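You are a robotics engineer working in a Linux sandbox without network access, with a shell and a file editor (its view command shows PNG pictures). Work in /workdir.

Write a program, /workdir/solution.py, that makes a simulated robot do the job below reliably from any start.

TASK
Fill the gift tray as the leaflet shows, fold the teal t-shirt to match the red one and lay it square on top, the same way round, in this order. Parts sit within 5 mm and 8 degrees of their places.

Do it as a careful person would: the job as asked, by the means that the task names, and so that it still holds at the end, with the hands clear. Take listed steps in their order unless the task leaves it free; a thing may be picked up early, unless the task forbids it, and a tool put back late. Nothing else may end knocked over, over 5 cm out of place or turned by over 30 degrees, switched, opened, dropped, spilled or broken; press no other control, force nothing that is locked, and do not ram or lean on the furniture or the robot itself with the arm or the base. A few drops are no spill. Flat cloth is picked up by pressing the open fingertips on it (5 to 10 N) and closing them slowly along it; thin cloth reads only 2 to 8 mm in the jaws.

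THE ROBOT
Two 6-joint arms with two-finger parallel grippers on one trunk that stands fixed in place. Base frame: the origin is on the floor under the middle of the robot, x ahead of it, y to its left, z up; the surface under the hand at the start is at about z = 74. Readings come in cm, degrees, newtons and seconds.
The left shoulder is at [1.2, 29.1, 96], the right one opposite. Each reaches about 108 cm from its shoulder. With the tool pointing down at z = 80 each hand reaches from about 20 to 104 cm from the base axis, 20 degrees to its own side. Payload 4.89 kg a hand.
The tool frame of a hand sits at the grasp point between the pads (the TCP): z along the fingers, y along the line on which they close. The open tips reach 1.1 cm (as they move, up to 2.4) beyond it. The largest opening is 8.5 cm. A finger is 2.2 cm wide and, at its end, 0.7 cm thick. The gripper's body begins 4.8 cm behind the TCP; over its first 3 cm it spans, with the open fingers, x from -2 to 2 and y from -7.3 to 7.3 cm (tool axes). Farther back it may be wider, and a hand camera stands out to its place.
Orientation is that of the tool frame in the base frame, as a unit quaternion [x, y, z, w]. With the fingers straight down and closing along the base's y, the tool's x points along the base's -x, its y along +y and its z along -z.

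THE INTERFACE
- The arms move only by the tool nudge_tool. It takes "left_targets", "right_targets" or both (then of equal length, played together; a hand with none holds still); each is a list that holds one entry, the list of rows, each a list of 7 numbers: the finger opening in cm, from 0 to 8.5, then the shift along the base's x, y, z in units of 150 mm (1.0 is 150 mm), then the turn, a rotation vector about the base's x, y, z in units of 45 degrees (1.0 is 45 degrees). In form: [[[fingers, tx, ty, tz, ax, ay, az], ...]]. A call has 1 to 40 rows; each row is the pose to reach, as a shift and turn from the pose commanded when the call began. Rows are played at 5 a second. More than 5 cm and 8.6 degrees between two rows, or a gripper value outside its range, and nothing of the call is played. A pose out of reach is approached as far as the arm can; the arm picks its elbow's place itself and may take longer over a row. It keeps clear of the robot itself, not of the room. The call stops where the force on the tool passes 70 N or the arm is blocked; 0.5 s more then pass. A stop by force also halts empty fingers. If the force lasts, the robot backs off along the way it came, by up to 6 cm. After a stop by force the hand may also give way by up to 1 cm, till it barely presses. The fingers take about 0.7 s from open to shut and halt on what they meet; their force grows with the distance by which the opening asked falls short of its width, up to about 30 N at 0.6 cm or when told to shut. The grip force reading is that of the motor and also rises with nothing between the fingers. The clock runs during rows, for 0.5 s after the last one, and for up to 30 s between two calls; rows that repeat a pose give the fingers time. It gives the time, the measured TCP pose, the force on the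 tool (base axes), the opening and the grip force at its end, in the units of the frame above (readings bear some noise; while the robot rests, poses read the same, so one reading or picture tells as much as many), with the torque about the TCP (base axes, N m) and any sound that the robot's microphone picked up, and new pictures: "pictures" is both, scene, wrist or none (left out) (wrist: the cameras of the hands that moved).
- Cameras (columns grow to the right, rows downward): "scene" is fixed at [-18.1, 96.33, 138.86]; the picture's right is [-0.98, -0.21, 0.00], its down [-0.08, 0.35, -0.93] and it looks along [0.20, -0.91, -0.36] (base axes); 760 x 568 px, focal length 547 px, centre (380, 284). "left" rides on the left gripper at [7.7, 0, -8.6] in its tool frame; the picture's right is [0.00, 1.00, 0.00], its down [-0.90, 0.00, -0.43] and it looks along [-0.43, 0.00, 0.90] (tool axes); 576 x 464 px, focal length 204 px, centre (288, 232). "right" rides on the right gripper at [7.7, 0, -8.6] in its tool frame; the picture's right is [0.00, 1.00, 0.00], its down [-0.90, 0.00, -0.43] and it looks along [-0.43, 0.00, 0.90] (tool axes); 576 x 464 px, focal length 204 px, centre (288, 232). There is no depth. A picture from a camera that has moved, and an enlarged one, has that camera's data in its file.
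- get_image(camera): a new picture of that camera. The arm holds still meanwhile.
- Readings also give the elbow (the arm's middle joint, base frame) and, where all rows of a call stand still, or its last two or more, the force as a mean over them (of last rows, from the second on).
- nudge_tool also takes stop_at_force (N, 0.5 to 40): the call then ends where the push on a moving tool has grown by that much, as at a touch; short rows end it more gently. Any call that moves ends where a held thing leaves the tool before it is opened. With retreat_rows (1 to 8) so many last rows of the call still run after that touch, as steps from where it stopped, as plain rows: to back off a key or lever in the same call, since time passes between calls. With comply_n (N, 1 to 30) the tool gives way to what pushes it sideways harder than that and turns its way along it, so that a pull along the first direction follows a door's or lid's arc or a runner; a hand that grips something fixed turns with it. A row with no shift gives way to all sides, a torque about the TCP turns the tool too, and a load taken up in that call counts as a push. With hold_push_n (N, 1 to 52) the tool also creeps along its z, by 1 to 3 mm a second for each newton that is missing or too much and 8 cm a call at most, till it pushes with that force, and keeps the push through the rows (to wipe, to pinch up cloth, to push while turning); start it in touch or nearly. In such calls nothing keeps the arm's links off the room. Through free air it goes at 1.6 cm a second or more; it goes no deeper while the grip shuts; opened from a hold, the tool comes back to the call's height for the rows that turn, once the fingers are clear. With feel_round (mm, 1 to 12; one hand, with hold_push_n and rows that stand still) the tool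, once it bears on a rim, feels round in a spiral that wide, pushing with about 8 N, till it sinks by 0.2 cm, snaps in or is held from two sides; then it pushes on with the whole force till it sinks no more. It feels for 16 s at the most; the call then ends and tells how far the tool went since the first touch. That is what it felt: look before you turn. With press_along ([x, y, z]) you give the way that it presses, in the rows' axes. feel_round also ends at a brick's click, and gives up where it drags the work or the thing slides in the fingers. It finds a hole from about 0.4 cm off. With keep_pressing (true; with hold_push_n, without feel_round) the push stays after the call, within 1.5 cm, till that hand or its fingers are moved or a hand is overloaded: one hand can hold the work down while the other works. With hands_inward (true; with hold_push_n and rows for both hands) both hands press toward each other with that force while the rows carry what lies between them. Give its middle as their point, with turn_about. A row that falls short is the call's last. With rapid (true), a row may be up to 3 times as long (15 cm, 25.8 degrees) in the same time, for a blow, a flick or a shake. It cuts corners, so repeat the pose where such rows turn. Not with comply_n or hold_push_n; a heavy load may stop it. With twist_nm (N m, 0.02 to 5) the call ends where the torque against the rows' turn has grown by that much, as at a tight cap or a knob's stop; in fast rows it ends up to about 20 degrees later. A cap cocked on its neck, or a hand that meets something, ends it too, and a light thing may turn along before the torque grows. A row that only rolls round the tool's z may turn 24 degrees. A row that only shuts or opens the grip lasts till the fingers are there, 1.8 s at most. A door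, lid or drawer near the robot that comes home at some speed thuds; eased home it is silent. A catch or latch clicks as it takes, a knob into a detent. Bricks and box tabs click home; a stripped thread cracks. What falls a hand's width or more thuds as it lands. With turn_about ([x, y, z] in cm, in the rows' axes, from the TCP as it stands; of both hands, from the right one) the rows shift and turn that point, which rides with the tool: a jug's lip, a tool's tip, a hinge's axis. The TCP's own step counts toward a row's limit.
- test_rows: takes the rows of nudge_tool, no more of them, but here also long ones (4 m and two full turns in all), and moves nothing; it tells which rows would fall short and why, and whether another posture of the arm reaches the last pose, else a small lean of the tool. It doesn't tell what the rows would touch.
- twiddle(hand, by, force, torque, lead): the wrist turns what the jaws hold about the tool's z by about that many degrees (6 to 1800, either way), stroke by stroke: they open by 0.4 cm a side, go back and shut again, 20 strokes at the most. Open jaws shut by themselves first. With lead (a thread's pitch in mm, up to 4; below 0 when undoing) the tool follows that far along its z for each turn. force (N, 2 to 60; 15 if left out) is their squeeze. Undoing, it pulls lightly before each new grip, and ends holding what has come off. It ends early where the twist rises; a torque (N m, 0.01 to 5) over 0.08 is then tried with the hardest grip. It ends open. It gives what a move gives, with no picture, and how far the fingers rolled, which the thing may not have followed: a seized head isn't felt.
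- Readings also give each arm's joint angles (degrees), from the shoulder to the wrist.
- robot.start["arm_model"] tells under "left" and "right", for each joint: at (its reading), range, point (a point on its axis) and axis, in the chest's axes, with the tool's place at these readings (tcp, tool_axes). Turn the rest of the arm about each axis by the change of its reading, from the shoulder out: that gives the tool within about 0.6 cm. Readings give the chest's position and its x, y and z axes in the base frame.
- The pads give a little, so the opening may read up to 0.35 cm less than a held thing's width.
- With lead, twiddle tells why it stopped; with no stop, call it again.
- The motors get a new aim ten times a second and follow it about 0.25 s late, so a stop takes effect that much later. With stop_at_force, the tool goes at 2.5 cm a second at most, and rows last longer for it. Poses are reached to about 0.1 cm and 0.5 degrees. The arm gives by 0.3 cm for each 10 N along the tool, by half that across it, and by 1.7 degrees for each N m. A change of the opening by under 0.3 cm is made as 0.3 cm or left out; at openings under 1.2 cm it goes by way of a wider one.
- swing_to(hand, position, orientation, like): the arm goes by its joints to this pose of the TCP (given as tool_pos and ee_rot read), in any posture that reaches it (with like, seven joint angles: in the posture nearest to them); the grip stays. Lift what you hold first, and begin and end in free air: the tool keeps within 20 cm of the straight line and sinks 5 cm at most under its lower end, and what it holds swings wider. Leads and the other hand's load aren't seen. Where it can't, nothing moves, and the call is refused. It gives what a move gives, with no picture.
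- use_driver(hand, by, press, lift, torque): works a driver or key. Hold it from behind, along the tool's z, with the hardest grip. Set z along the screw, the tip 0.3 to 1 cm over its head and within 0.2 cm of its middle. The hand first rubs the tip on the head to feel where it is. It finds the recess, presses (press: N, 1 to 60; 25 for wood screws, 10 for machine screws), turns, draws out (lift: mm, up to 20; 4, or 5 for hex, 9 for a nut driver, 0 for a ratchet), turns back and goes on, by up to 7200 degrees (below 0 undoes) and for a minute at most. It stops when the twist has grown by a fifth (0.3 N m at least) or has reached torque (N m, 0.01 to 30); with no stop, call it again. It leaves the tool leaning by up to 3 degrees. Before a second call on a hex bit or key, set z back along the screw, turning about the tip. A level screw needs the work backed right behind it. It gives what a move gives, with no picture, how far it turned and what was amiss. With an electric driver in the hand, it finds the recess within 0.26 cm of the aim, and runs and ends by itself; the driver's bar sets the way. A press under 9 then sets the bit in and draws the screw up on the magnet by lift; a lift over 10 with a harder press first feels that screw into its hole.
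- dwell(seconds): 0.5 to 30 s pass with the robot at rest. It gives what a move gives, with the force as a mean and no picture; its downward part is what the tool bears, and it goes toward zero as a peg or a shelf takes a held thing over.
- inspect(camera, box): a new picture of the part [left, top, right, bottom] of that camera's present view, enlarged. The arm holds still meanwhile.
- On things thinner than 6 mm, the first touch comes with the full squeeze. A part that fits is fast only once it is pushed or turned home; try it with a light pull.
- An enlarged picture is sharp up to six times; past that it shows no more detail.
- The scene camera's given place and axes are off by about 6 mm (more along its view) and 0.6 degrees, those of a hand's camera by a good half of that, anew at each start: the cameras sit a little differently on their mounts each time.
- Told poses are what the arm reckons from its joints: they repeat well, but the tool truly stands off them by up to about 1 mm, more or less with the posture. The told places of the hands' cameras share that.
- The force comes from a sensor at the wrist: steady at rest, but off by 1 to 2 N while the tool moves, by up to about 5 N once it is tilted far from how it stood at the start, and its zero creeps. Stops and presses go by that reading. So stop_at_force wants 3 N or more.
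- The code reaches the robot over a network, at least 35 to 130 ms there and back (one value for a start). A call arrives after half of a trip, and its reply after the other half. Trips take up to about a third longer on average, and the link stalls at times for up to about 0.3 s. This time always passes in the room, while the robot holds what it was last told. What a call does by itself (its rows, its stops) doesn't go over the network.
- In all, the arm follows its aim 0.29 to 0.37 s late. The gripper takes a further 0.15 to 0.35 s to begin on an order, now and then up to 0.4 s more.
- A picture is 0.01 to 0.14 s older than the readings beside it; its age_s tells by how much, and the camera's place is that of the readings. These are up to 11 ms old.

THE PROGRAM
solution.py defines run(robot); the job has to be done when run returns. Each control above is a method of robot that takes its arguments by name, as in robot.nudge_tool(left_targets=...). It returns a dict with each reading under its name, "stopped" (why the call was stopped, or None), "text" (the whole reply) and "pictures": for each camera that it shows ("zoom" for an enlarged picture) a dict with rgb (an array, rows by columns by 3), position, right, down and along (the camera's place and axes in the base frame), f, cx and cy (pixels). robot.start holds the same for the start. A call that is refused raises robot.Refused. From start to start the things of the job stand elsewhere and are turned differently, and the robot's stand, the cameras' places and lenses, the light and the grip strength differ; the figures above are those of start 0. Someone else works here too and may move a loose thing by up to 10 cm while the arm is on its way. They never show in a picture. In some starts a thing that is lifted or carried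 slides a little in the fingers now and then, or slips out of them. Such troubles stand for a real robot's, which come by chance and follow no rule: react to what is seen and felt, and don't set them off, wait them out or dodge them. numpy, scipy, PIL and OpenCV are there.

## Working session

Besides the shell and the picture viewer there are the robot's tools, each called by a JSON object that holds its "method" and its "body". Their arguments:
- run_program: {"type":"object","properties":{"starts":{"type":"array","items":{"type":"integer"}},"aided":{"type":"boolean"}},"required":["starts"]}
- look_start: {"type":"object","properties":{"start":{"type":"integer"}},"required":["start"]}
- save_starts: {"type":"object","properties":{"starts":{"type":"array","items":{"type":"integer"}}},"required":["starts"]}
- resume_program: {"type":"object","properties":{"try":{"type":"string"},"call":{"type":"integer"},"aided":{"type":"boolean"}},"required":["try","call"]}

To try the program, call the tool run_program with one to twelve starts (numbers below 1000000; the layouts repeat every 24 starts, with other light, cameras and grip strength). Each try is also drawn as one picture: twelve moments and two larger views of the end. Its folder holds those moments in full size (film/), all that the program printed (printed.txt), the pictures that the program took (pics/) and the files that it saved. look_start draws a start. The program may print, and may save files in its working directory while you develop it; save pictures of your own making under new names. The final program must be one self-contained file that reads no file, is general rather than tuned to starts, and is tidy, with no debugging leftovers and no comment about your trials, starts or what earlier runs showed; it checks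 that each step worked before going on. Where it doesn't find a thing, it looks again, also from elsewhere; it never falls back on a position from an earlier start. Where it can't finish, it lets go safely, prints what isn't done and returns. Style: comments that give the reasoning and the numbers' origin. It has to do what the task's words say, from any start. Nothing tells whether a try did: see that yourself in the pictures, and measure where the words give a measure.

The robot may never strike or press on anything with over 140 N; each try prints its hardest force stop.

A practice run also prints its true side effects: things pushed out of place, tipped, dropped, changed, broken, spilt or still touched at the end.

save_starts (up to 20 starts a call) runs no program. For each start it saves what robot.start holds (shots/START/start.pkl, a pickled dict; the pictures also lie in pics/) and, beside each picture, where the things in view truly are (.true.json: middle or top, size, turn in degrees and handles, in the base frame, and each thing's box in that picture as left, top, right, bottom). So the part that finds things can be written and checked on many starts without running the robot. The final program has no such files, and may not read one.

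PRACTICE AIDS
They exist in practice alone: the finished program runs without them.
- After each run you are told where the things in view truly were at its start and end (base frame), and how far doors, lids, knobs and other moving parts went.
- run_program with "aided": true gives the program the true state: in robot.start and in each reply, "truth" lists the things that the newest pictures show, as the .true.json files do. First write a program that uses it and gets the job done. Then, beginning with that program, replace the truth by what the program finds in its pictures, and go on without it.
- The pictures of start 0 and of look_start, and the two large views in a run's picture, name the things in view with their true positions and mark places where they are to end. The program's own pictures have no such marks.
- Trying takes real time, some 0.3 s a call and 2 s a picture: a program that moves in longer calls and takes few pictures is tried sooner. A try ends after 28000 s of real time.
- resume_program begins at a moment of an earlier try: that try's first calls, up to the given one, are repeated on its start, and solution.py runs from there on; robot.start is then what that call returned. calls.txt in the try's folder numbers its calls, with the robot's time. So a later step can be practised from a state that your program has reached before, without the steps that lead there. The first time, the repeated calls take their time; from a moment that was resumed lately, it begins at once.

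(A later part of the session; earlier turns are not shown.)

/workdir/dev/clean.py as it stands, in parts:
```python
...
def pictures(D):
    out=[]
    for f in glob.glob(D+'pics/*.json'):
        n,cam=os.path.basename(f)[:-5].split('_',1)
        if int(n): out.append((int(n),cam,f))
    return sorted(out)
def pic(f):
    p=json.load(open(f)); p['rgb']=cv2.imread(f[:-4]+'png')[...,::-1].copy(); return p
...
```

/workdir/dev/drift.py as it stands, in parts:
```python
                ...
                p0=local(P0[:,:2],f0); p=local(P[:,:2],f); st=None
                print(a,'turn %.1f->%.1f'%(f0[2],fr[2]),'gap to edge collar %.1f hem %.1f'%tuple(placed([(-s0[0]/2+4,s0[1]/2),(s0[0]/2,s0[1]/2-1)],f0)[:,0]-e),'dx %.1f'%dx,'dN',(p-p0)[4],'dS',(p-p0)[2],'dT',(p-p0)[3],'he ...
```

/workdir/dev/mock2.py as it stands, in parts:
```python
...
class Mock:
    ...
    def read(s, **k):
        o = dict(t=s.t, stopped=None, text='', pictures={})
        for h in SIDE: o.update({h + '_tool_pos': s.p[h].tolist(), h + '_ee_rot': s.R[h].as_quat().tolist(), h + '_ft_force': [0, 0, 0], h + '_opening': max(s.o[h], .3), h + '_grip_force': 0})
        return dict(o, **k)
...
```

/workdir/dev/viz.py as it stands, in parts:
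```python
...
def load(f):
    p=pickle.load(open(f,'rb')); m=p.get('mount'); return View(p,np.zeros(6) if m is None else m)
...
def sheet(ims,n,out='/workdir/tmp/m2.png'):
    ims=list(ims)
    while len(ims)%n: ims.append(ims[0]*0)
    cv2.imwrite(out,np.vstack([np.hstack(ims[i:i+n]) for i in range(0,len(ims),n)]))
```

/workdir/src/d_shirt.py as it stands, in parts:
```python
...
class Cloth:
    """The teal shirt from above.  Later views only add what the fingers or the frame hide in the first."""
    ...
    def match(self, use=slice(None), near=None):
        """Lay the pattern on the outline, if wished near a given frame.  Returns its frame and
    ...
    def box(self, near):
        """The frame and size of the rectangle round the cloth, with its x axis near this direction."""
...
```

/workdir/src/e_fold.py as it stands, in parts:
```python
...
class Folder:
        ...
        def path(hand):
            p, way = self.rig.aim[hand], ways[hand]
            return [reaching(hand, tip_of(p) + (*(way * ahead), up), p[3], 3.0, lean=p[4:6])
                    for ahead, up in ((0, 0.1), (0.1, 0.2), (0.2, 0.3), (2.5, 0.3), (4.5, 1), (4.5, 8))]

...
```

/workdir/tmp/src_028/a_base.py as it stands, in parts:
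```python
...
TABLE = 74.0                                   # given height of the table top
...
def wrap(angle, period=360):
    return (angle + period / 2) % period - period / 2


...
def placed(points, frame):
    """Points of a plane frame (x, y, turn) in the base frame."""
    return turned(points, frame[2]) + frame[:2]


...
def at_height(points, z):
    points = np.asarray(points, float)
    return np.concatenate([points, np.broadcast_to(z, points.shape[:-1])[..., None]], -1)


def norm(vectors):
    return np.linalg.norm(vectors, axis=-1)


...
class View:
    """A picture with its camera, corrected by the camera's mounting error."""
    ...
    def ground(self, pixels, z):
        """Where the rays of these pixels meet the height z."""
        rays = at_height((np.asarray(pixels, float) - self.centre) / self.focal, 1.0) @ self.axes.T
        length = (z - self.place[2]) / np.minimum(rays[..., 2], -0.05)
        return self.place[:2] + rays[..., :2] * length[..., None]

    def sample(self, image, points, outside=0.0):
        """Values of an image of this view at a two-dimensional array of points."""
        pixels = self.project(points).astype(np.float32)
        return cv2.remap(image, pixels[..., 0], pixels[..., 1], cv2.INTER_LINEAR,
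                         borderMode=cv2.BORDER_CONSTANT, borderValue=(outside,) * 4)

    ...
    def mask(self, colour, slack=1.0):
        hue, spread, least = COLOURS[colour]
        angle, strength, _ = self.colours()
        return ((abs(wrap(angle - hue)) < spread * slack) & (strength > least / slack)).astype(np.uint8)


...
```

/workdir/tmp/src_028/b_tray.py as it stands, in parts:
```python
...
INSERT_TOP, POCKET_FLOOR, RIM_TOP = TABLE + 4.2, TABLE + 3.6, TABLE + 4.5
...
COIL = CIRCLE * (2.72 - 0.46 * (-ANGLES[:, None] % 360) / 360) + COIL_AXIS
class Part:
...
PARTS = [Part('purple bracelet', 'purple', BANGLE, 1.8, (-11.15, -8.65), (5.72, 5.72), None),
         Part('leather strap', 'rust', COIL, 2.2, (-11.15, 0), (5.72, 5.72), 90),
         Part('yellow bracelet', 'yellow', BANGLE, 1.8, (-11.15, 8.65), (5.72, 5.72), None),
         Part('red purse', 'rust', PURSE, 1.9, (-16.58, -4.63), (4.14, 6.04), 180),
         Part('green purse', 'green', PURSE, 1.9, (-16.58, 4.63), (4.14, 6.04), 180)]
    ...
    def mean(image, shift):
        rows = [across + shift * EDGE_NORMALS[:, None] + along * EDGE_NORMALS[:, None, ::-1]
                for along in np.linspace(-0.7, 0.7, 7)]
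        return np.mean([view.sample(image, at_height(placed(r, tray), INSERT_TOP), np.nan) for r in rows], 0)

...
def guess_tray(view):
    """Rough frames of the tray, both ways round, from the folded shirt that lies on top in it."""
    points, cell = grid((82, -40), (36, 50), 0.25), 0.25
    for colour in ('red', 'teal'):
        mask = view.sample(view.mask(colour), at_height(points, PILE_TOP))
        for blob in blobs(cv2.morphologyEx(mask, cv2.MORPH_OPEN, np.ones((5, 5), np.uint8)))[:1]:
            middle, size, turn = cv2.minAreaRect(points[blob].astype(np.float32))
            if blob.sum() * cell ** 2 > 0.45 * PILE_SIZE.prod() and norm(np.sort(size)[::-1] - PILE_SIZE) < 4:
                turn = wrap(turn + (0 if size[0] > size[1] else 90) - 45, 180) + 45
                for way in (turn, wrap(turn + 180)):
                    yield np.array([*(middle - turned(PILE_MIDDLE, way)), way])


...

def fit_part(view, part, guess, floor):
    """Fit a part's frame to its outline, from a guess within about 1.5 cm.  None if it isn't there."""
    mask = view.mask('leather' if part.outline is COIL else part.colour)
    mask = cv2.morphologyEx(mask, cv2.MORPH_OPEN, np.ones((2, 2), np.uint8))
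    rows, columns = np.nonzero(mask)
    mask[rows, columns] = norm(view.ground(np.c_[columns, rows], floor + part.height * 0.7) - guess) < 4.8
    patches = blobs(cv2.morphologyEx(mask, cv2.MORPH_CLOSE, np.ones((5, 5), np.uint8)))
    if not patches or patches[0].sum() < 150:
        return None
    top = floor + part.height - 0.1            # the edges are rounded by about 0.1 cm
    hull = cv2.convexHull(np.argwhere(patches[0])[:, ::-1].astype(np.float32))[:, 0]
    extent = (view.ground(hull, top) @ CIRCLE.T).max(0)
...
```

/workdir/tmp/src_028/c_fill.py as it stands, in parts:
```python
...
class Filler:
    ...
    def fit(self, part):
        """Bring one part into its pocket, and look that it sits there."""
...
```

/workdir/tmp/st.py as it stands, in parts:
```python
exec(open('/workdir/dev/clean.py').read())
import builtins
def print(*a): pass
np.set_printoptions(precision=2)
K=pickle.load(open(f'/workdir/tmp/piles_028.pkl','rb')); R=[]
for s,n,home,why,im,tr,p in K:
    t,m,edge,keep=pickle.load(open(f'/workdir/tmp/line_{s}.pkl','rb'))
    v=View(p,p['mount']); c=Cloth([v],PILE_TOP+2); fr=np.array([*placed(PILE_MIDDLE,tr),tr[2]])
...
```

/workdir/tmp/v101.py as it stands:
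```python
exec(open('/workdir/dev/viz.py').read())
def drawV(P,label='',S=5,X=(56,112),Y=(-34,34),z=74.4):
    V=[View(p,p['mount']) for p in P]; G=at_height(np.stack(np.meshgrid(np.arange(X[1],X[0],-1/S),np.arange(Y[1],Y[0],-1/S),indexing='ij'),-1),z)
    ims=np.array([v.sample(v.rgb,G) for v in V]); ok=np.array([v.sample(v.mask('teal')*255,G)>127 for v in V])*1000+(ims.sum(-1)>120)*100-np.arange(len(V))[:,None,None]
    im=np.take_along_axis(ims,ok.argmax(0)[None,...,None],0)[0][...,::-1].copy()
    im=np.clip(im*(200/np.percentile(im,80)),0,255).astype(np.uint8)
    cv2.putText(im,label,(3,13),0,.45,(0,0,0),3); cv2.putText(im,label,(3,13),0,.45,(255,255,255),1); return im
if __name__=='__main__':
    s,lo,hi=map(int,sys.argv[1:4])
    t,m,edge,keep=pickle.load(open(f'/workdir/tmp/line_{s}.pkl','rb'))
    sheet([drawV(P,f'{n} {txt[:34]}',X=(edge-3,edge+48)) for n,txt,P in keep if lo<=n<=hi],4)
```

```bash
cd /workdir; cat > tmp/par.py <<'EOF'
exec(open('/workdir/dev/viz.py').read())
K=pickle.load(open(f'/workdir/tmp/piles_028.pkl','rb')); ims=[]; S=9; ims2=[]
for s,n,home,why,im,tr,p in K:
    if home: continue
    t,m,edge,keep=pickle.load(open(f'/workdir/tmp/line_{s}.pkl','rb'))
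    k=[k for k in keep if k[0]<n and k[1].startswith('parcel')][-2]
    V=[View(p,p['mount']) for p in k[2]]; c=Cloth(V,TABLE+.9); fr,size=c.box(90)
    G=np.stack(np.meshgrid(np.arange(-14,14,1/S),np.arange(-12.5,12.5,1/S),indexing='ij'),-1)
    v=V[0]; im=v.sample(v.rgb,at_height(placed(G*(1,1),fr),TABLE+1.5))[...,::-1].copy(); im=np.clip(im*(150/np.percentile(im[60:180,60:180,1],50)),0,255).astype(np.uint8)
    cv2.putText(im,f'{s}@{k[0]} {why}',(3,12),0,.45,(0,0,255),1); ims.append(im)
    k=[k for k in keep if k[0]<n and k[1].startswith('strip')][-1]
    V=[View(p,p['mount']) for p in k[2]]; c=Cloth(V,TABLE+.6); fr,size=c.box(90)
    print(s,n,'strip near',c.edge(fr,1,1,[-17,-10,0,10,19]),'far',c.edge(fr,1,-1,[-17,-10,0,10,19]),why)
sheet(ims,6)
EOF
python3 tmp/par.py
```

```text
100 499 strip near [9.7 9.8 9.9 9.2 7.9] far [-9.9 -9.8 -9.7 -9.5 -9.2] off 
100 692 strip near [9.6 9.2 9.  8.6 7. ] far [-9.5 -9.4 -9.2 -9.1 -8.4] 
101 425 strip near [9.7 9.6 9.7 9.5 8.8] far [-9.6 -9.5 -8.6 -9.3 -9.7] step 
101 615 strip near [9.8 9.9 9.9 9.3 8.6] far [-9.5 -9.7 -9.5 -9.7 -9.2] size off 
102 354 strip near [9.1 9.5 9.7 9.1 7.8] far [-9.7 -9.7 -9.1 -8.9 -8.5] 
103 496 strip near [9.4 9.3 9.3 8.9 8.2] far [-9.1 -9.2 -9.  -8.9 -8.8] 
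104 443 strip near [8.9 9.  9.2 9.2 8.6] far [-9.1 -9.3 -8.1 -8.1 -7.7] area 
104 614 strip near [9.3 9.5 9.7 9.6 9. ] far [-9.5 -9.3 -9.6 -9.7 -9.6] 
105 305 strip near [9.8 9.5 9.6 9.2 8. ] far [-9.5 -9.8 -9.  -8.4 -7.8] 
106 362 strip near [9.8 9.7 9.7 9.1 8.4] far [-9.7 -9.4 -9.3 -9.2 -9.1] 
107 469 strip near [10.  10.  10.   9.8  9. ] far [-9.8 -9.8 -9.5 -9.2 -8.5] size 
107 670 strip near [9.6 9.3 9.4 9.1 8.2] far [-9.6 -9.5 -8.8 -8.7 -8.6] 
108 303 strip near [9.3 9.4 9.5 9.3 8.4] far [-9.5 -9.2 -8.6 -8.7 -8.4] off 
108 508 strip near [9.8 9.7 9.7 9.7 8.9] far [-10.  -10.   -9.6  -9.1  -8.9] size 
108 753 strip near [9.3 9.4 9.7 9.  8.3] far [-9.7 -9.6 -9.6 -9.3 -8.7] 
109 273 strip near [9.3 9.1 9.3 8.8 7.8] far [-9.  -9.  -8.5 -8.5 -8.5] 
110 337 strip near [9.7 9.6 9.9 9.9 9.2] far [-10.1  -9.7  -8.6  -8.8  -8.8] 
111 392 strip near [9.2 9.3 9.4 9.  7.6] far [-9.1 -9.3 -9.  -8.9 -8.4] 
```

View /workdir/tmp/m2.png

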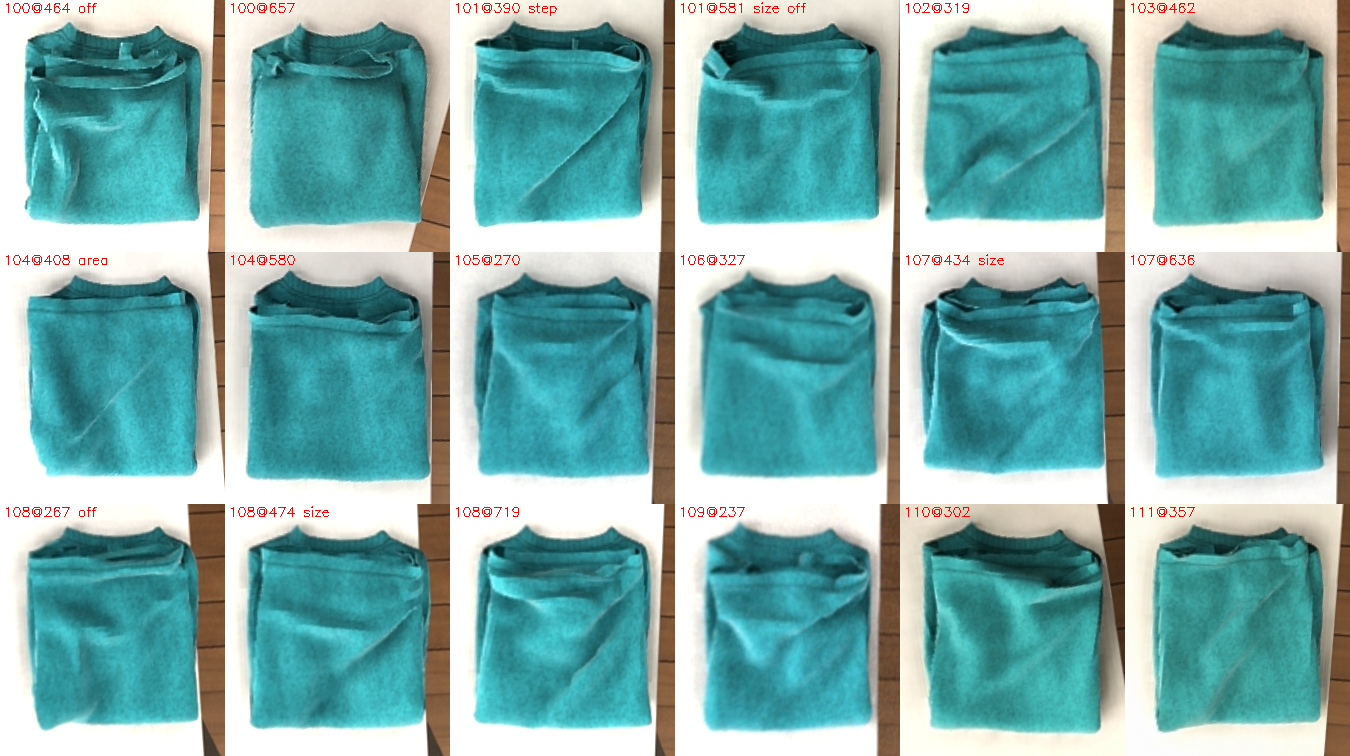

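```bash
cd /workdir; cat > tmp/v2.py <<'EOF'
exec(open('/workdir/tmp/v101.py').read().split("if __name__")[0])
ims=[]
for s,lo,hi in ((100,0,430),(103,0,410),(104,0,360),(107,0,400)):
    t,m,edge,keep=pickle.load(open(f'/workdir/tmp/line_{s}.pkl','rb'))
    ims+=[drawV(P,f'{s}@{n} {txt[:18]}',S=3.3,X=(edge-3,edge+42)) for n,txt,P in keep if lo<=n<=hi]
sheet(ims,6)
EOF
python3 tmp/v2.py
```

```text
(no output)
```

View /workdir/tmp/m2.png

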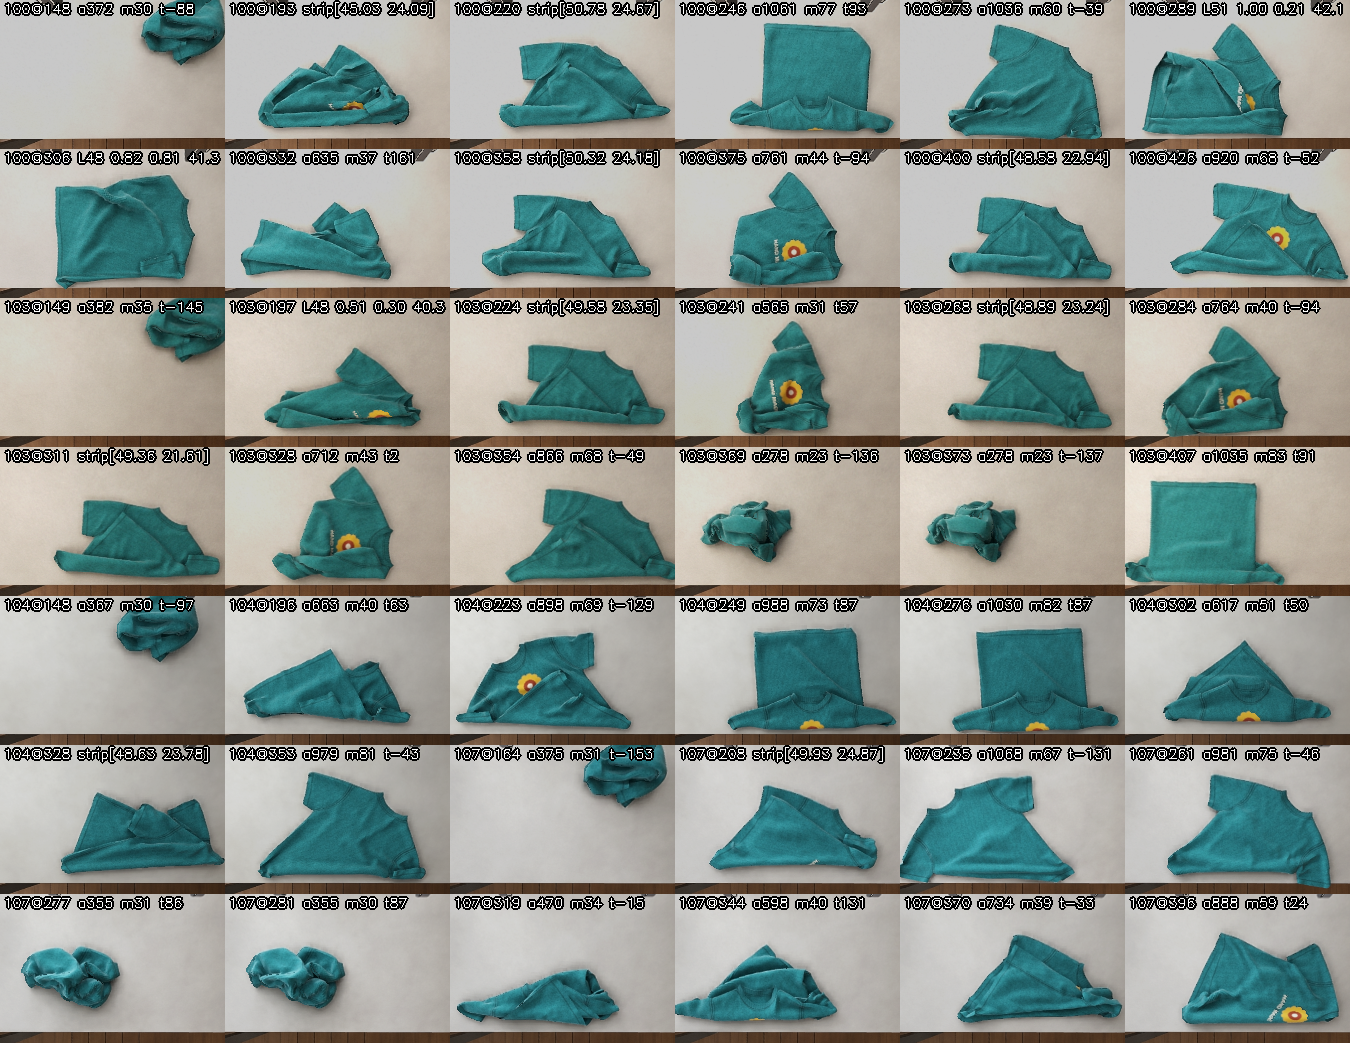

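```bash
cd /workdir; cat > tmp/sa.py <<'EOF'
exec(open('/workdir/dev/viz.py').read())
import builtins,re
def print(*a): pass
rows=[]
for s in range(100,112):
    t,m,edge,keep=pickle.load(open(f'/workdir/tmp/line_{s}.pkl','rb'))
    info=[]
    for n,txt,P in keep:
        c=Cloth([View(p,p['mount']) for p in P]); fr,fit=c.match(); info.append((n,txt,c.area,fit.sum(),wrap(90-fr[2])))
    for a,b in zip(info,info[1:]):
        gap=b[0]-a[0]
        if a[2]>600 and not a[1].startswith('parcel') and not a[1].endswith('OK') and not (a[1].startswith('strip') and a[2]/np.prod([float(x) for x in re.findall(r'[\d.]+',a[1])[:2]])>.8):
            rows.append((a[1][0]=='L' and abs(a[4])<15,a[2],s,a[0],a[3],a[4],'side' if gap<19 else 'shake',b[2],b[1][:16]))
for r in sorted(rows): builtins.print('L' if r[0] else '-',f'{r[1]:.0f} {r[2]}@{r[3]} m{r[4]:.0f} t{r[5]:.0f} {r[6]} -> {r[7]:.0f} {r[8]}')
EOF
python3 tmp/sa.py; grep -h "" runs/025_start60/log.txt | grep -v "^ *$" | cut -c1-140 | sed -n 60,110p
```

```text
- 600 108@584 m33 t-88 shake -> 608 a608 m50 t-87
- 602 100@578 m37 t-39 shake -> 938 a938 m68 t-54
- 605 101@501 m43 t54 shake -> 755 strip[49.1  23.7
- 606 103@197 m49 t-17 shake -> 754 strip[49.58 23.3
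- 608 108@609 m50 t-87 shake -> 921 a921 m59 t-56
- 612 110@208 m34 t-85 shake -> 944 a944 m69 t-126
- 617 104@302 m51 t50 shake -> 767 strip[48.63 23.7
- 635 100@332 m37 t161 shake -> 818 strip[50.32 24.1
- 663 104@196 m40 t63 shake -> 898 a898 m69 t-129
- 694 101@240 m42 t-86 shake -> 798 a798 m38 t-40
- 707 100@193 m36 t-93 shake -> 837 strip[50.78 24.6
- 712 103@328 m43 t2 shake -> 866 a866 m68 t-49
- 734 107@370 m39 t-33 shake -> 888 a888 m59 t24
- 740 101@214 m35 t-100 shake -> 694 a694 m42 t-86
- 740 103@311 m56 t-54 side -> 712 a712 m43 t2
- 745 107@208 m44 t-41 shake -> 1068 a1068 m67 t-131
- 754 103@224 m61 t-54 side -> 565 a565 m31 t57
- 754 106@208 m49 t-16 shake -> 838 a838 m58 t-43
- 755 101@526 m60 t35 side -> 1170 L77 1.00 0.82 42
- 758 100@400 m59 t-51 shake -> 920 a920 m68 t-52
- 761 100@375 m44 t-94 shake -> 758 strip[48.58 22.9
- 764 103@284 m40 t-94 shake -> 740 strip[49.36 21.6
- 767 104@328 m39 t171 shake -> 979 a979 m81 t-43
- 767 103@268 m63 t-52 side -> 764 a764 m40 t-94
- 772 101@687 m47 t-52 shake -> 1169 a1169 m92 t97
- 798 101@267 m38 t-40 shake -> 1109 a1109 m77 t-131
- 818 100@358 m57 t-53 side -> 761 a761 m44 t-94
- 831 108@192 m59 t-31 side -> 1058 L62 0.99 0.70 42
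- 837 100@220 m63 t-60 shake -> 1061 a1061 m77 t93
- 838 106@236 m58 t-43 side -> 931 a931 m42 t2
- 857 107@542 m54 t-132 shake -> 1011 a1011 m71 t-52
- 866 103@354 m68 t-49 side -> 278 a278 m23 t-136
- 888 107@396 m59 t24 side -> 1134 L88 0.98 0.99 43
- 897 101@880 m58 t-45 side -> 953 L50 0.75 0.41 44
- 898 104@223 m69 t-129 shake -> 988 a988 m73 t87
- 902 102@195 m54 t29 side -> 1081 L60 0.98 0.81 42
- 904 104@516 m62 t90 shake -> 922 a922 m66 t-56
- 912 108@650 m45 t-88 side -> 964 L63 0.97 0.29 43
- 915 101@804 m72 t-53 side -> 290 a290 m25 t151
- 920 100@426 m68 t-52 side -> 1081 L59 1.00 0.91 41
- 921 108@634 m59 t-56 side -> 912 a912 m45 t-88
- 922 104@541 m66 t-56 side -> 1078 L57 0.95 0.88 40
- 929 101@855 m63 t159 shake -> 897 a897 m58 t-45
- 931 106@253 m42 t2 side -> 930 L56 1.00 0.30 42
- 938 100@603 m68 t-54 side -> 1004 a1004 m44 t-7
- 939 108@403 m75 t-47 side -> 1026 L57 1.00 0.89 41
- 941 101@727 m47 t-90 side -> 1128 L88 0.99 0.99 43
- 944 110@235 m69 t-126 shake -> 1028 a1028 m65 t-55
- 957 101@1027 m79 t-41 side -> 1032 L57 0.45 0.67 41
- 979 104@353 m81 t-43 side -> 1048 L61 0.97 0.54 42
- 981 107@261 m75 t-46 side -> 355 a355 m31 t86
- 988 104@249 m73 t87 shake -> 1030 a1030 m82 t87
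- 994 105@195 m77 t-51 side -> 1113 L80 0.80 0.97 42
- 998 111@219 m58 t-45 side -> 1032 L54 0.70 1.00 41
- 1004 100@619 m44 t-7 side -> 1038 L80 0.87 0.92 43
- 1011 107@567 m71 t-52 side -> 1091 L65 0.73 0.94 42
- 1017 109@195 m73 t-48 side -> 1068 L73 0.92 0.92 42
- 1028 110@262 m65 t-55 side -> 1123 L71 0.96 0.99 42
- 1030 104@276 m82 t87 shake -> 617 a617 m51 t50
- 1035 103@407 m83 t91 side -> 1092 L81 0.99 0.93 42
- 1036 100@273 m60 t-39 side -> 980 L51 1.00 0.21 42
- 1061 100@246 m77 t93 shake -> 1036 a1036 m60 t-39
- 1064 101@319 m81 t-46 side -> 1027 L70 0.61 0.90 41
- 1068 107@235 m67 t-131 shake -> 981 a981 m75 t-46
- 1109 101@293 m77 t-131 shake -> 1064 a1064 m81 t-46
- 1116 108@378 m88 t87 shake -> 939 a939 m75 t-47
- 1169 101@712 m92 t97 side -> 941 a941 m47 t-90
L 930 106@269 m57 t0 side -> 1004 L62 1.00 0.44 41
L 953 101@895 m49 t-7 side -> 1037 L69 1.00 0.66 42
L 964 108@665 m63 t-1 side -> 1035 L63 0.90 0.95 41
L 980 100@289 m52 t-7 side -> 1154 L48 0.82 0.81 41
L 991 102@279 m50 t-6 side -> 1015 L51 0.88 0.95 42
L 995 102@229 m62 t2 side -> 1028 L64 0.99 0.90 43
L 1002 102@262 m51 t8 side -> 991 L50 1.00 0.52 42
L 1004 106@287 m61 t1 side -> 1088 L85 0.95 0.96 43
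L 1005 111@268 m50 t-2 side -> 1060 L71 0.91 0.93 43
L 1026 108@419 m57 t-8 side -> 1126 L95 0.99 0.98 43
L 1027 101@335 m70 t3 side -> 1079 L85 0.94 0.99 43
L 1028 102@246 m65 t3 side -> 1002 L50 0.86 0.33 43
L 1032 111@235 m55 t2 side -> 1065 L61 0.50 0.92 41
L 1032 101@1042 m57 t-7 side -> 1045 L74 1.00 0.90 43
L 1035 108@681 m63 t1 side -> 1083 L88 1.00 0.94 43
L 1036 101@1002 m77 t-6 shake -> 957 a957 m79 t-41
L 1037 101@910 m69 t-3 side -> 1064 L86 0.99 0.91 42
L 1045 101@1057 m74 t-3 side -> 1089 L77 0.99 0.78 42
L 1048 104@369 m62 t10 side -> 1060 L58 0.95 0.86 42
L 1050 111@318 m69 t-1 side -> 1069 L76 0.92 1.00 43
L 1058 108@209 m62 t-1 side -> 1062 L76 1.00 0.79 43
L 1060 111@285 m72 t-1 side -> 1092 L76 0.75 0.96 43
L 1062 108@226 m76 t-3 side -> 1060 L72 0.95 0.95 42
L 1064 101@926 m86 t-2 side -> 1126 L87 1.00 0.84 43
L 1065 111@252 m62 t1 side -> 1005 L50 0.78 0.98 41
L 1077 101@1103 m66 t-2 side -> 1004 L50 0.99 0.82 41
L 1079 101@987 m72 t-1 side -> 1036 L78 0.98 0.76 43
L 1079 101@351 m85 t1 side -> 1106 L86 0.97 0.99 43
L 1081 102@212 m61 t-2 side -> 995 L62 0.83 0.96 42
L 1086 101@956 m88 t-3 side -> 1092 L86 1.00 0.84 43
L 1089 101@1073 m78 t-1 side -> 1096 L83 1.00 0.87 43
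L 1091 107@583 m66 t3 side -> 1117 L91 1.00 0.99 43
L 1092 101@972 m86 t-1 side -> 1079 L71 1.00 0.85 42
L 1092 103@423 m81 t-2 side -> 1123 L88 0.93 1.00 43
L 1092 111@301 m76 t-0 side -> 1050 L68 0.92 0.87 43
L 1096 101@1088 m83 t-1 side -> 1077 L66 0.90 0.82 42
L 1101 105@229 m91 t-3 side -> 1078 L82 1.00 0.99 43
L 1113 105@212 m80 t-1 side -> 1101 L91 1.00 0.96 43
L 1117 107@598 m90 t4 side -> 1089 L79 0.85 0.97 42
L 1126 108@435 m96 t2 side -> 1109 L84 0.99 0.99 42
L 1126 101@941 m87 t-1 side -> 1086 L87 1.00 0.85 43
L 1128 101@743 m88 t1 side -> 1063 L70 0.92 1.00 43
L 1154 100@306 m50 t-0 shake -> 635 a635 m37 t161
L 1170 101@542 m77 t2 side -> 1079 L80 0.95 0.98 43
     fit_insert -> (array([ 83.6 , -62.96,  -0.12]), array([ 0.07,  0.17,  0.09, -0.03, -0.18, -0.13]), np.float64(0.6774193548387096))
#49 t63.7 r86 fit<fill<fill | r [72.4, -63.1, 82.5] F[-0.2, -0.5, -0.1] o4.81 g20.2 
#50 t66.0 r88 fit<fill<fill | r [72.4, -63.1, 80.9] F[0.1, -0.2, -0.2] o4.81 g20.0 
#51 t67.7 r90 fit<fill<fill | r [72.4, -63.1, 80.9] F[0.2, -0.3, 0.2] o5.88 g0.1 
#52 t70.3 r92 insert_view<refit_tray<follow_tray | r [78.0, -63.0, 98.0] F[0.0, -0.3, -0.3] o5.88 g0.0 
#53 pic 026_insert_view_r
#54 pic 027_insert_view_rz
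     fit_insert -> (array([ 83.52, -63.01,  -0.13]), array([ 0.07,  0.17,  0.09, -0.03, -0.18, -0.13]), np.float64(0.9032258064516129))
#55 t72.3 r96 measure<fit<fill | r [80.1, -63.0, 90.6] F[0.2, -0.3, -0.1] o8.47 g0.0 
#56 pic 028_measure_r
#57 pic 029_measure_rz
     fit_part leather strap -> [ 72.39 -63.03  85.58]
#58 t74.9 r99 measure<fit<fill | r [75.8, -41.3, 87.1] F[0.1, -0.5, 0.2] o8.47 g0.1 
#59 pic 030_measure_r
#60 pic 031_measure_rz
     fit_part yellow bracelet -> [ 68.38 -41.36  80.33]
#61 t77.1 r102 fit<fill | r [68.3, -41.4, 80.1] F[0.1, 0.0, 0.3] o6.88 g0.1 
#62 pic 032_fit_r
#63 t79.3 r105 fit<fill<fill | r [68.4, -41.3, 77.2] F[0.0, -0.3, 0.5] o6.88 g0.0 
#64 t81.7 r107 fit<fill<fill | r [68.4, -41.4, 77.2] F[0.2, -0.2, 0.5] o5.29 g26.2 
#65 t83.8 r110 fit<fill<fill | r [72.5, -54.3, 84.0] F[-0.3, -0.3, 0.1] o5.14 g22.4 
#66 pic 033_fit_r
     fit_insert -> (array([ 83.6 , -63.1 ,  -0.17]), array([ 0.07,  0.17,  0.09, -0.03, -0.18, -0.13]), np.float64(0.5967741935483871))
#67 t85.2 r113 fit<fill<fill | r [72.4, -54.3, 82.3] F[0.2, -0.2, 0.3] o5.14 g22.0 
#68 t87.6 r116 fit<fill<fill | r [72.4, -54.3, 80.8] F[0.1, -0.2, 0.1] o5.14 g22.1 
#69 t89.3 r119 fit<fill<fill | r [72.4, -54.3, 80.9] F[0.2, 0.0, 0.2] o6.29 g0.1 
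#70 t91.7 r122 insert_view<refit_tray<follow_tray | r [77.9, -63.0, 98.0] F[0.3, -0.4, -0.1] o6.29 g0.1 
#71 pic 034_insert_view_r
#72 pic 035_insert_view_rz
     fit_insert -> (array([ 83.52, -63.  ,  -0.16]), array([ 0.07,  0.17,  0.09, -0.03, -0.18, -0.13]), np.float64(0.8387096774193549))
#73 t94.0 r127 measure<fit<fill | r [80.1, -54.3, 90.6] F[-0.1, -0.2, 0.0] o8.51 g0.1 
#74 pic 036_measure_r
#75 pic 037_measure_rz
     fit_part yellow bracelet -> [ 72.4  -54.32 144.72]
#76 t97.3 r133 measure<fit<fill | r [80.8, -14.2, 87.0] F[-0.2, -0.1, 0.1] o8.51 g0.2 
#77 pic 038_measure_r
#78 pic 039_measure_rz
     fit_part red purse -> [ 73.25 -14.08  61.67]
#79 t102.1 r140 fit<fill | r [73.3, -14.1, 80.2] F[0.2, -0.5, 0.2] o7.25 g0.0 
#80 pic 040_fit_r
#81 t104.5 r143 fit<fill<fill | r [73.2, -14.1, 77.1] F[0.1, -0.2, 0.2] o7.25 g0.0 
#82 t106.6 r145 fit<fill<fill | r [73.2, -14.1, 77.1] F[0.1, -0.1, 0.4] o5.59 g25.9 
#83 t111.2 r150 fit<fill<fill | r [67.0, -67.6, 83.9] F[0.2, -0.2, 0.0] o5.59 g25.9 
#84 pic 041_fit_r
     fit_insert -> (array([ 83.75, -62.87,   0.14]), array([ 0.07,  0.17,  0.09, -0.03, -0.18, -0.13]), np.float64(0.41935483870967744))
#85 t112.6 r153 fit<fill<fill | r [66.9, -67.5, 82.4] F[0.0, -0.2, 0.2] o5.59 g26.3 
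#86 t114.9 r155 fit<fill<fill | r [66.9, -67.5, 80.7] F[0.2, -0.2, 0.3] o5.59 g26.0 
#87 t116.9 r157 fit<fill<fill | r [66.9, -67.5, 80.7] F[0.1, -0.2, 0.2] o6.59 g0.1 
#88 t119.2 r159 insert_view<refit_tray<follow_tray | r [78.0, -62.9, 98.0] F[-0.2, -0.4, 0.3] o6.59 g0.1 
#89 pic 042_insert_view_r
#90 pic 043_insert_view_rz
```

```bash
cd /workdir; cat > tmp/cl.py <<'EOF'
import sys,json,glob,os
# map picture numbers to calls by time
def show(s,lo,hi):
    D=f'/workdir/runs/028_start{s}/'
    L=[l.split() for l in open(D+'calls.txt') if l.split() and l.split()[0].isdigit()]
    P=sorted((int(os.path.basename(f).split('_')[0]),f) for f in glob.glob(D+'pics/*.json'))
    return L,P
L,P=show(101,0,0)
print(open('/workdir/runs/028_start101/calls.txt').read()[:400])
print(json.load(open(P[-1][1])))
print(len(L),P[-1][0])
EOF
python3 tmp/cl.py; for a in "101 804" "103 354" "107 261"; do set -- $a; ls runs/028_start$1/pics | grep png | awk -F_ -v n=$2 '$1>=n-1 && $1<=n+22' | tr '\n' ' '; echo; done
```

```text
1 2.5 s nudge_tool
2 5.2 s nudge_tool
3 5.3 s get_image
4 7.2 s nudge_tool
5 7.3 s get_image
6 7.5 s inspect
7 9.3 s nudge_tool
8 9.4 s get_image
9 9.5 s inspect
10 13.0 s nudge_tool
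11 13.1 s get_image
12 13.2 s inspect
13 16.8 s nudge_tool
14 16.9 s get_image
15 17.0 s inspect
16 20.5 s nudge_tool
17 20.7 s get_image
18 20.8 s inspect
19 24.6 s nudge_tool
20 24.6 s get_image
21 24.8 s inspect
22
{'position': [75.96, -10.9, 117.51], 'right': [-0.015, 0.9952, 0.0971], 'down': [0.7734, -0.05, 0.6319], 'along': [0.6337, 0.0846, -0.7689], 'f': 204.2, 'cx': 288.0, 'cy': 232.0, 'age_s': 0.063}
1058 1121
804_right.png 806_right.png 818_right.png 820_right.png 822_right.png 824_right.png 
354_right.png 356_right.png 369_right.png 371_right.png 373_right.png 375_right.png 
261_right.png 263_right.png 277_right.png 279_right.png 281_right.png 283_right.png 
```

```bash
cd /workdir; cat > tmp/cl.py <<'EOF'
import sys,json,glob,os
def show(s,lo,hi):
    D=f'/workdir/runs/028_start{s}/'
    L=[l.split() for l in open(D+'calls.txt') if l.split() and l.split()[0].isdigit()]
    P=sorted(int(os.path.basename(f).split('_')[0]) for f in glob.glob(D+'pics/*.json')); P=[p for p in P if p]
    G=[i for i,l in enumerate(L) if l[3] in('get_image','inspect')]
    a,b=G[P.index(lo)],G[P.index(hi)]
    print(s,len(P),len(G),' '.join(f'{L[i][0]}:{L[i][3][:3]}{float(L[i][1])-float(L[i-1][1]):.1f}' for i in range(a,b+1)))
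for a in ((101,804,818),(103,354,369),(107,261,277),(100,426,441),(104,353,369)): show(*a)
EOF
python3 tmp/cl.py
```

```text
101 267 267 743:get0.1 744:nud2.0 745:get0.1 746:tes0.5 747:nud2.7 748:nud2.4 749:nud3.9 750:nud2.2 751:nud1.3 752:nud4.5 753:nud6.8 754:nud2.7 755:nud2.6 756:nud3.4 757:get0.1
103 160 160 309:get0.3 310:nud2.1 311:get0.1 312:tes0.4 313:nud2.9 314:nud2.4 315:nud4.4 316:nud2.5 317:nud2.3 318:nud4.5 319:nud6.7 320:nud2.6 321:nud2.6 322:nud3.4 323:get0.1
107 195 195 225:get0.3 226:nud1.3 227:get0.1 228:tes0.3 229:nud3.0 230:nud2.8 231:nud3.4 232:nud2.4 233:nud1.4 234:nud4.6 235:nud6.8 236:nud2.6 237:nud2.7 238:nud2.4 239:get0.1
100 195 195 378:get0.1 379:nud1.4 380:get0.2 381:tes0.4 382:nud2.9 383:nud1.8 384:nud3.7 385:nud2.7 386:nud1.4 387:nud2.0 388:nud2.8 389:get0.1 390:nud1.8 391:nud3.0 392:nud4.2 393:get0.1
104 179 179 310:get0.1 311:nud2.0 312:get0.1 313:tes0.4 314:nud2.7 315:nud2.4 316:nud4.7 317:nud1.8 318:nud1.4 319:nud2.3 320:nud2.8 321:get0.0 322:nud2.4 323:nud2.6 324:nud3.2 325:get0.1
```

```bash
cd /workdir; grep -n "MORPH_OPEN, np.ones((2, 2)" src/b_tray.py; cat > tmp/yl.py <<'EOF'
exec(open('/workdir/dev/clean.py').read())
import builtins
from multiprocessing import Pool
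def print(*a): pass
src=open('/workdir/src/b_tray.py').read(); src=src[src.index('def fit_part'):]
def variant(name,k):
    exec(src.replace('def fit_part','def '+name).replace('np.ones((2, 2), np.uint8)',f'np.ones(({k}, {k}), np.uint8)'),globals())
variant('f3',3); variant('f5',5); variant('f7',7)
def job(s):
    D=f'/workdir/runs/028_start{s}/'; t,m,_,_=pickle.load(open(f'/workdir/tmp/line_{s}.pkl','rb')); out=[]
    for n,c,f in pictures(D):
        if c!='zoom': continue
        p=pic(f)
        if p['f']<700 : continue
        v=View(p,m); z=v.place[2]
        floor=POCKET_FLOOR if z>98.2 else TABLE
        if z>100.5 or z<94: continue
        mid=v.ground(np.array(v.rgb.shape[1::-1])/2,floor+1.9)
        for part in PARTS:
            msk=v.mask('leather' if part.outline is COIL else part.colour); h,w=msk.shape
            if msk[h//5:-h//5,w//5:-w//5].mean()<.05: continue
            R=[g(v,part,mid,floor) for g in (fit_part,f3,f5,f7)]
            if any(r is not None for r in R): out.append((s,n,part.name,R))
    return out
with Pool(4) as P: O=sum(P.map(job,range(100,112)),[])
np.set_printoptions(precision=2)
for name in [p.name for p in PARTS]:
    o=[x for x in O if x[2]==name]; builtins.print(name,len(o),'none',[sum(x[3][k] is None for x in o) for k in range(4)],
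      'max shift',[round(max(norm(x[3][k][:2]-x[3][0][:2]) for x in o if x[3][k] is not None and x[3][0] is not None),3) for k in (1,2,3)],
      'turn',[round(max(abs(wrap(x[3][k][2]-x[3][0][2])) for x in o if x[3][k] is not None and x[3][0] is not None),1) for k in (1,2,3)])
    for x in o:
        if any(r is None for r in x[3]): builtins.print('   ',x[0],x[1],[r is not None for r in x[3]])
EOF
time python3 tmp/yl.py
```

```text
181:    mask = cv2.morphologyEx(mask, cv2.MORPH_OPEN, np.ones((2, 2), np.uint8))
purple bracelet 47 none [0, 0, 0, 0] max shift [np.float64(0.044), np.float64(0.049), np.float64(0.049)] turn [np.float64(179.8), np.float64(179.8), np.float64(179.8)]
leather strap 47 none [0, 0, 0, 0] max shift [np.float64(0.032), np.float64(0.034), np.float64(0.042)] turn [np.float64(0.7), np.float64(0.7), np.float64(0.7)]
yellow bracelet 49 none [1, 1, 0, 0] max shift [np.float64(0.112), np.float64(0.118), np.float64(0.126)] turn [np.float64(165.7), np.float64(176.8), np.float64(165.8)]
    103 523 [False, False, True, True]
red purse 50 none [0, 0, 0, 0] max shift [np.float64(0.073), np.float64(0.097), np.float64(0.099)] turn [np.float64(1.2), np.float64(1.7), np.float64(2.2)]
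green purse 38 none [0, 0, 0, 0] max shift [np.float64(0.033), np.float64(0.042), np.float64(0.03)] turn [np.float64(0.4), np.float64(0.5), np.float64(0.5)]
real	0m44.435s
user	1m20.176s
sys	0m6.686s
```

```bash
cd /workdir; cat > tmp/yl2.py <<'EOF'
exec(open('/workdir/dev/clean.py').read())
import builtins
from multiprocessing import Pool
def print(*a): pass
src=open('/workdir/src/b_tray.py').read(); src=src[src.index('def fit_part'):]
exec(src.replace('def fit_part','def f5').replace('np.ones((2, 2), np.uint8)','np.ones((5, 5), np.uint8)'),globals())
def job(D):
    L=open(D+'/log.txt').read().split('\n'); out=[]
    for a,b in zip(L,L[1:]):
        if re.search('measure_[lr]z',a) and 'fit_part' in b:
            try: v=load(D+'/'+a.split()[-1]+'.pkl')
            except Exception: continue
            part=[p for p in PARTS if p.name in b][0]; floor=POCKET_FLOOR if v.place[2]>98.2 else TABLE
            mid=v.ground(np.array(v.rgb.shape[1::-1])/2,floor+1.9)
            out.append((D[-12:],a.split()[-1],part.name,[g(v,part,mid,floor) for g in (fit_part,f5)]))
    return out
with Pool(4) as P: O=sum(P.map(job,sorted(glob.glob('/workdir/runs/02[2-5]_start*'))),[])
for name in [p.name for p in PARTS]:
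    o=[x for x in O if x[2]==name]; both=[x for x in o if x[3][0] is not None and x[3][1] is not None]
    builtins.print(name,len(o),'none',[sum(x[3][k] is None for x in o) for k in range(2)],'shift %.3f'%max(norm(x[3][1][:2]-x[3][0][:2]) for x in both),'turn %.1f'%max(abs(wrap(x[3][1][2]-x[3][0][2])) for x in both))
    for x in o:
        if (x[3][0] is None)!=(x[3][1] is None): builtins.print('   ',x[0],x[1],[r is not None for r in x[3]])
EOF
time python3 tmp/yl2.py; grep -n "DEV" src/*.py | cut -c1-170
```

```text
purple bracelet 161 none [0, 0] shift 0.088 turn 179.2
leather strap 162 none [0, 0] shift 0.035 turn 0.9
yellow bracelet 163 none [1, 0] shift 0.164 turn 177.9
    /025_start62 170_measure_rz [False, True]
red purse 173 none [0, 0] shift 0.192 turn 2.2
green purse 116 none [0, 0] shift 0.055 turn 0.5
src/d_shirt.py:100:        print('collar fit', round(fit, 2), local(collar[:2], frame), round(collar[2] - inward, 1))  # DEV
src/e_fold.py:264:                print('TOP', hand, point, height, self.rig.opening(hand))  # DEV
src/e_fold.py:283:                print('FIRST', hand, point)  # DEV
src/e_fold.py:297:        print('plain gap', gap)  # DEV
src/e_fold.py:308:        print('far tip', far)  # DEV
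src/e_fold.py:340:        print('gap', round(gap, 1), 'span', round(span, 1), holds, flat)  # DEV
src/e_fold.py:351:        print('print', pale)  # DEV
src/e_fold.py:368:        print('near_fold', f'fit {collar_fit:.2f} {body_fit:.2f} len {norm(hem - neck):.1f} half', halves, f'res {bumps:.1f} print', cloth.print.sum() *
src/e_fold.py:393:            print('SIDE', round(fit.sum()), grips and [(g.hand, g.point, round(g.yaw), g.lean) for g in grips])  # DEV
src/e_fold.py:401:                print(sys.exc_info()[1])  # DEV
src/e_fold.py:414:        print('far', [(g.hand, g.point, round(g.yaw), g.lean) for g in grips])  # DEV
src/e_fold.py:431:        print('box', frame, found, round(cloth.area / found.prod(), 3))  # DEV
src/e_fold.py:475:        print('half frame', frame, 'collar', collar, 'drift', drift)  # DEV
src/e_fold.py:510:        peek(self, view)  # DEV
src/e_fold.py:515:        print('in tray', local(frame[:2], tray) - PILE_MIDDLE, round(frame[2] - tray[2], 1), 'off', abs(off).max(0), 'print', cloth.print.sum() * CELL *
src/e_fold.py:528:        print('step', step, 'collar', collar)  # DEV
src/e_fold.py:571:                print(setback)  # DEV
real	0m39.767s
user	1m12.068s
sys	0m6.000s
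```

```bash
cd /workdir; cat > tmp/yl3.py <<'EOF'
exec(open('/workdir/tmp/yl2.py').read().split('def job')[0])
def job(D):
    L=open(D+'/log.txt').read().split('\n'); out=[]
    for a,b in zip(L,L[1:]):
        if re.search('measure_rz',a) and 'fit_part' in b:
            try: v=load(D+'/'+a.split()[-1]+'.pkl')
            except Exception: continue
            part=[p for p in PARTS if p.name in b][0]; floor=POCKET_FLOOR if v.place[2]>98.2 else TABLE
            mid=v.ground(np.array(v.rgb.shape[1::-1])/2,floor+1.9)
            R=[g(v,part,mid,floor) for g in (fit_part,f5)]
            T=[t for t in v.picture.get('truth') or [] if 'shirt' not in t['name'] and 'tray' not in t['name']]
            if not T or R[0] is None: continue
            pos=lambda t:np.array((t.get('middle') or t.get('top') or t.get('position'))[:2])
            t=min(T,key=lambda t:norm(pos(t)-R[0][:2]))
            turn=t.get('turn',t.get('yaw',0))
            out.append((part.name,floor,[norm(r[:2]-pos(t)) for r in R],[wrap(r[2]-turn,90) for r in R],t))
    return out
with Pool(4) as P: O=sum(P.map(job,sorted(glob.glob('/workdir/runs/02[45]_start*'))),[])
builtins.print(O[0][4])
np.set_printoptions(precision=2)
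for name in [p.name for p in PARTS]:
  for fl in (TABLE,POCKET_FLOOR):
    o=[x for x in O if x[0]==name and x[1]==fl]; E=np.array([x[2] for x in o]); A=np.array([x[3] for x in o])
    builtins.print(name,fl,len(o),'mean',E.mean(0),'max',E.max(0),'turn mean',A.mean(0),'max',abs(A).max(0))
EOF
time python3 tmp/yl3.py
```

```text
multiprocessing.pool.RemoteTraceback: 
"""
Traceback (most recent call last):
  File "/workdir/tmp/yl3.py", line 14, in job
    t=min(T,key=lambda t:norm(pos(t)-R[0][:2]))
  File "/workdir/tmp/yl3.py", line 14, in <lambda>
    t=min(T,key=lambda t:norm(pos(t)-R[0][:2]))
                              ~~~^^^
  File "/workdir/tmp/yl3.py", line 13, in <lambda>
    pos=lambda t:np.array((t.get('middle') or t.get('top') or t.get('position'))[:2])
                          ~~~~~~~~~~~~~~~~~~~~~~~~~~~~~~~~~~~~~~~~~~~~~~~~~~~~~~^^^^
TypeError: 'NoneType' object is not subscriptable
"""

The above exception was the direct cause of the following exception:

Traceback (most recent call last):
  File "/workdir/tmp/yl3.py", line 18, in <module>
    with Pool(4) as P: O=sum(P.map(job,sorted(glob.glob('/workdir/runs/02[45]_start*'))),[])
                             ~~~~~^^^^^^^^^^^^^^^^^^^^^^^^^^^^^^^^^^^^^^^^^^^^^^^^^^^^^^
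TypeError: 'NoneType' object is not subscriptable

real	0m0.640s
user	0m1.021s
sys	0m0.132s
```

```bash
cd /workdir; python3 - <<'EOF'
import pickle,glob
f=sorted(glob.glob('/workdir/runs/025_start60/*measure_rz.pkl'))[0]
p=pickle.load(open(f,'rb')); print(p.get('truth')[:3])
EOF
```

```text
[{'name': 'gift bracelet', 'centre': [68.3, -41.3, 74.9], 'size': [5.3, 5.3, 1.8], 'yaw': -66.0, 'tilt': 0, 'foot_top_z': [74.0, 75.8]}, {'name': 'coiled leather strap', 'centre': [81.7, -42.2, 75.1], 'size': [5.2, 4.9, 2.2], 'yaw': -167.0, 'tilt': 0, 'foot_top_z': [74.0, 76.2]}, {'name': 'gift bracelet', 'centre': [66.1, -25.2, 74.9], 'size': [5.3, 5.3, 1.8], 'yaw': -131.0, 'tilt': 0, 'foot_top_z': [74.0, 75.8]}]
```

```bash
cd /workdir; sed -i "s/(t.get('middle') or t.get('top') or t.get('position'))/t['centre']/; s/if 'shirt' not in t\['name'\] and 'tray' not in t\['name'\]/if any(w in t['name'] for w in ('bracelet','strap','purse'))/" tmp/yl3.py; time python3 tmp/yl3.py
```

```text
{'name': 'gift bracelet', 'centre': [65.6, -22.1, 74.9], 'size': [5.3, 5.3, 1.8], 'yaw': 4.0, 'tilt': 0, 'foot_top_z': [74.0, 75.8]}
purple bracelet 74.0 24 mean [0.07 0.07] max [0.17 0.15] turn mean [-4.1   6.44] max [44.92 44.44]
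purple bracelet 77.6 57 mean [0.09 0.08] max [0.23 0.21] turn mean [1.26 3.01] max [44.33 44.3 ]
leather strap 74.0 24 mean [0.09 0.08] max [0.18 0.17] turn mean [-0.51 -0.36] max [2.02 1.42]
leather strap 77.6 58 mean [0.07 0.07] max [0.16 0.15] turn mean [0.61 0.16] max [2.16 1.59]
yellow bracelet 74.0 24 mean [0.08 0.08] max [0.19 0.16] turn mean [-10.27   0.37] max [41.68 42.01]
yellow bracelet 77.6 58 mean [0.1  0.07] max [0.18 0.14] turn mean [ 0.1  -5.68] max [44.62 41.41]
red purse 74.0 25 mean [0.08 0.08] max [0.19 0.19] turn mean [0.03 0.05] max [1.03 1.08]
red purse 77.6 58 mean [0.12 0.09] max [0.27 0.24] turn mean [ 0.16 -0.72] max [1.43 1.72]
green purse 74.0 26 mean [0.08 0.08] max [0.19 0.17] turn mean [0.09 0.13] max [0.96 1.  ]
green purse 77.6 33 mean [0.08 0.07] max [0.18 0.16] turn mean [0.03 0.  ] max [0.96 0.99]
real	0m19.938s
user	0m35.326s
sys	0m2.774s
```

```bash
cd /workdir; cat > tmp/v3.py <<'EOF'
exec(open('/workdir/tmp/v101.py').read().split("if __name__")[0])
ims=[]
for s,ns in ((101,(758,768)),(104,(385,395,557,566)),(100,(634,644)),(109,(212,223)),(108,(243,253))):
    t,m,edge,keep=pickle.load(open(f'/workdir/tmp/line_{s}.pkl','rb'))
    ims+=[drawV(P,f'{s}@{n} {txt[:30]}',S=5.5,X=(edge-3,edge+42),Y=(-30,31)) for n,txt,P in keep if n in ns]
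sheet(ims,4)
EOF
python3 tmp/v3.py
```

```text
(no output)
```

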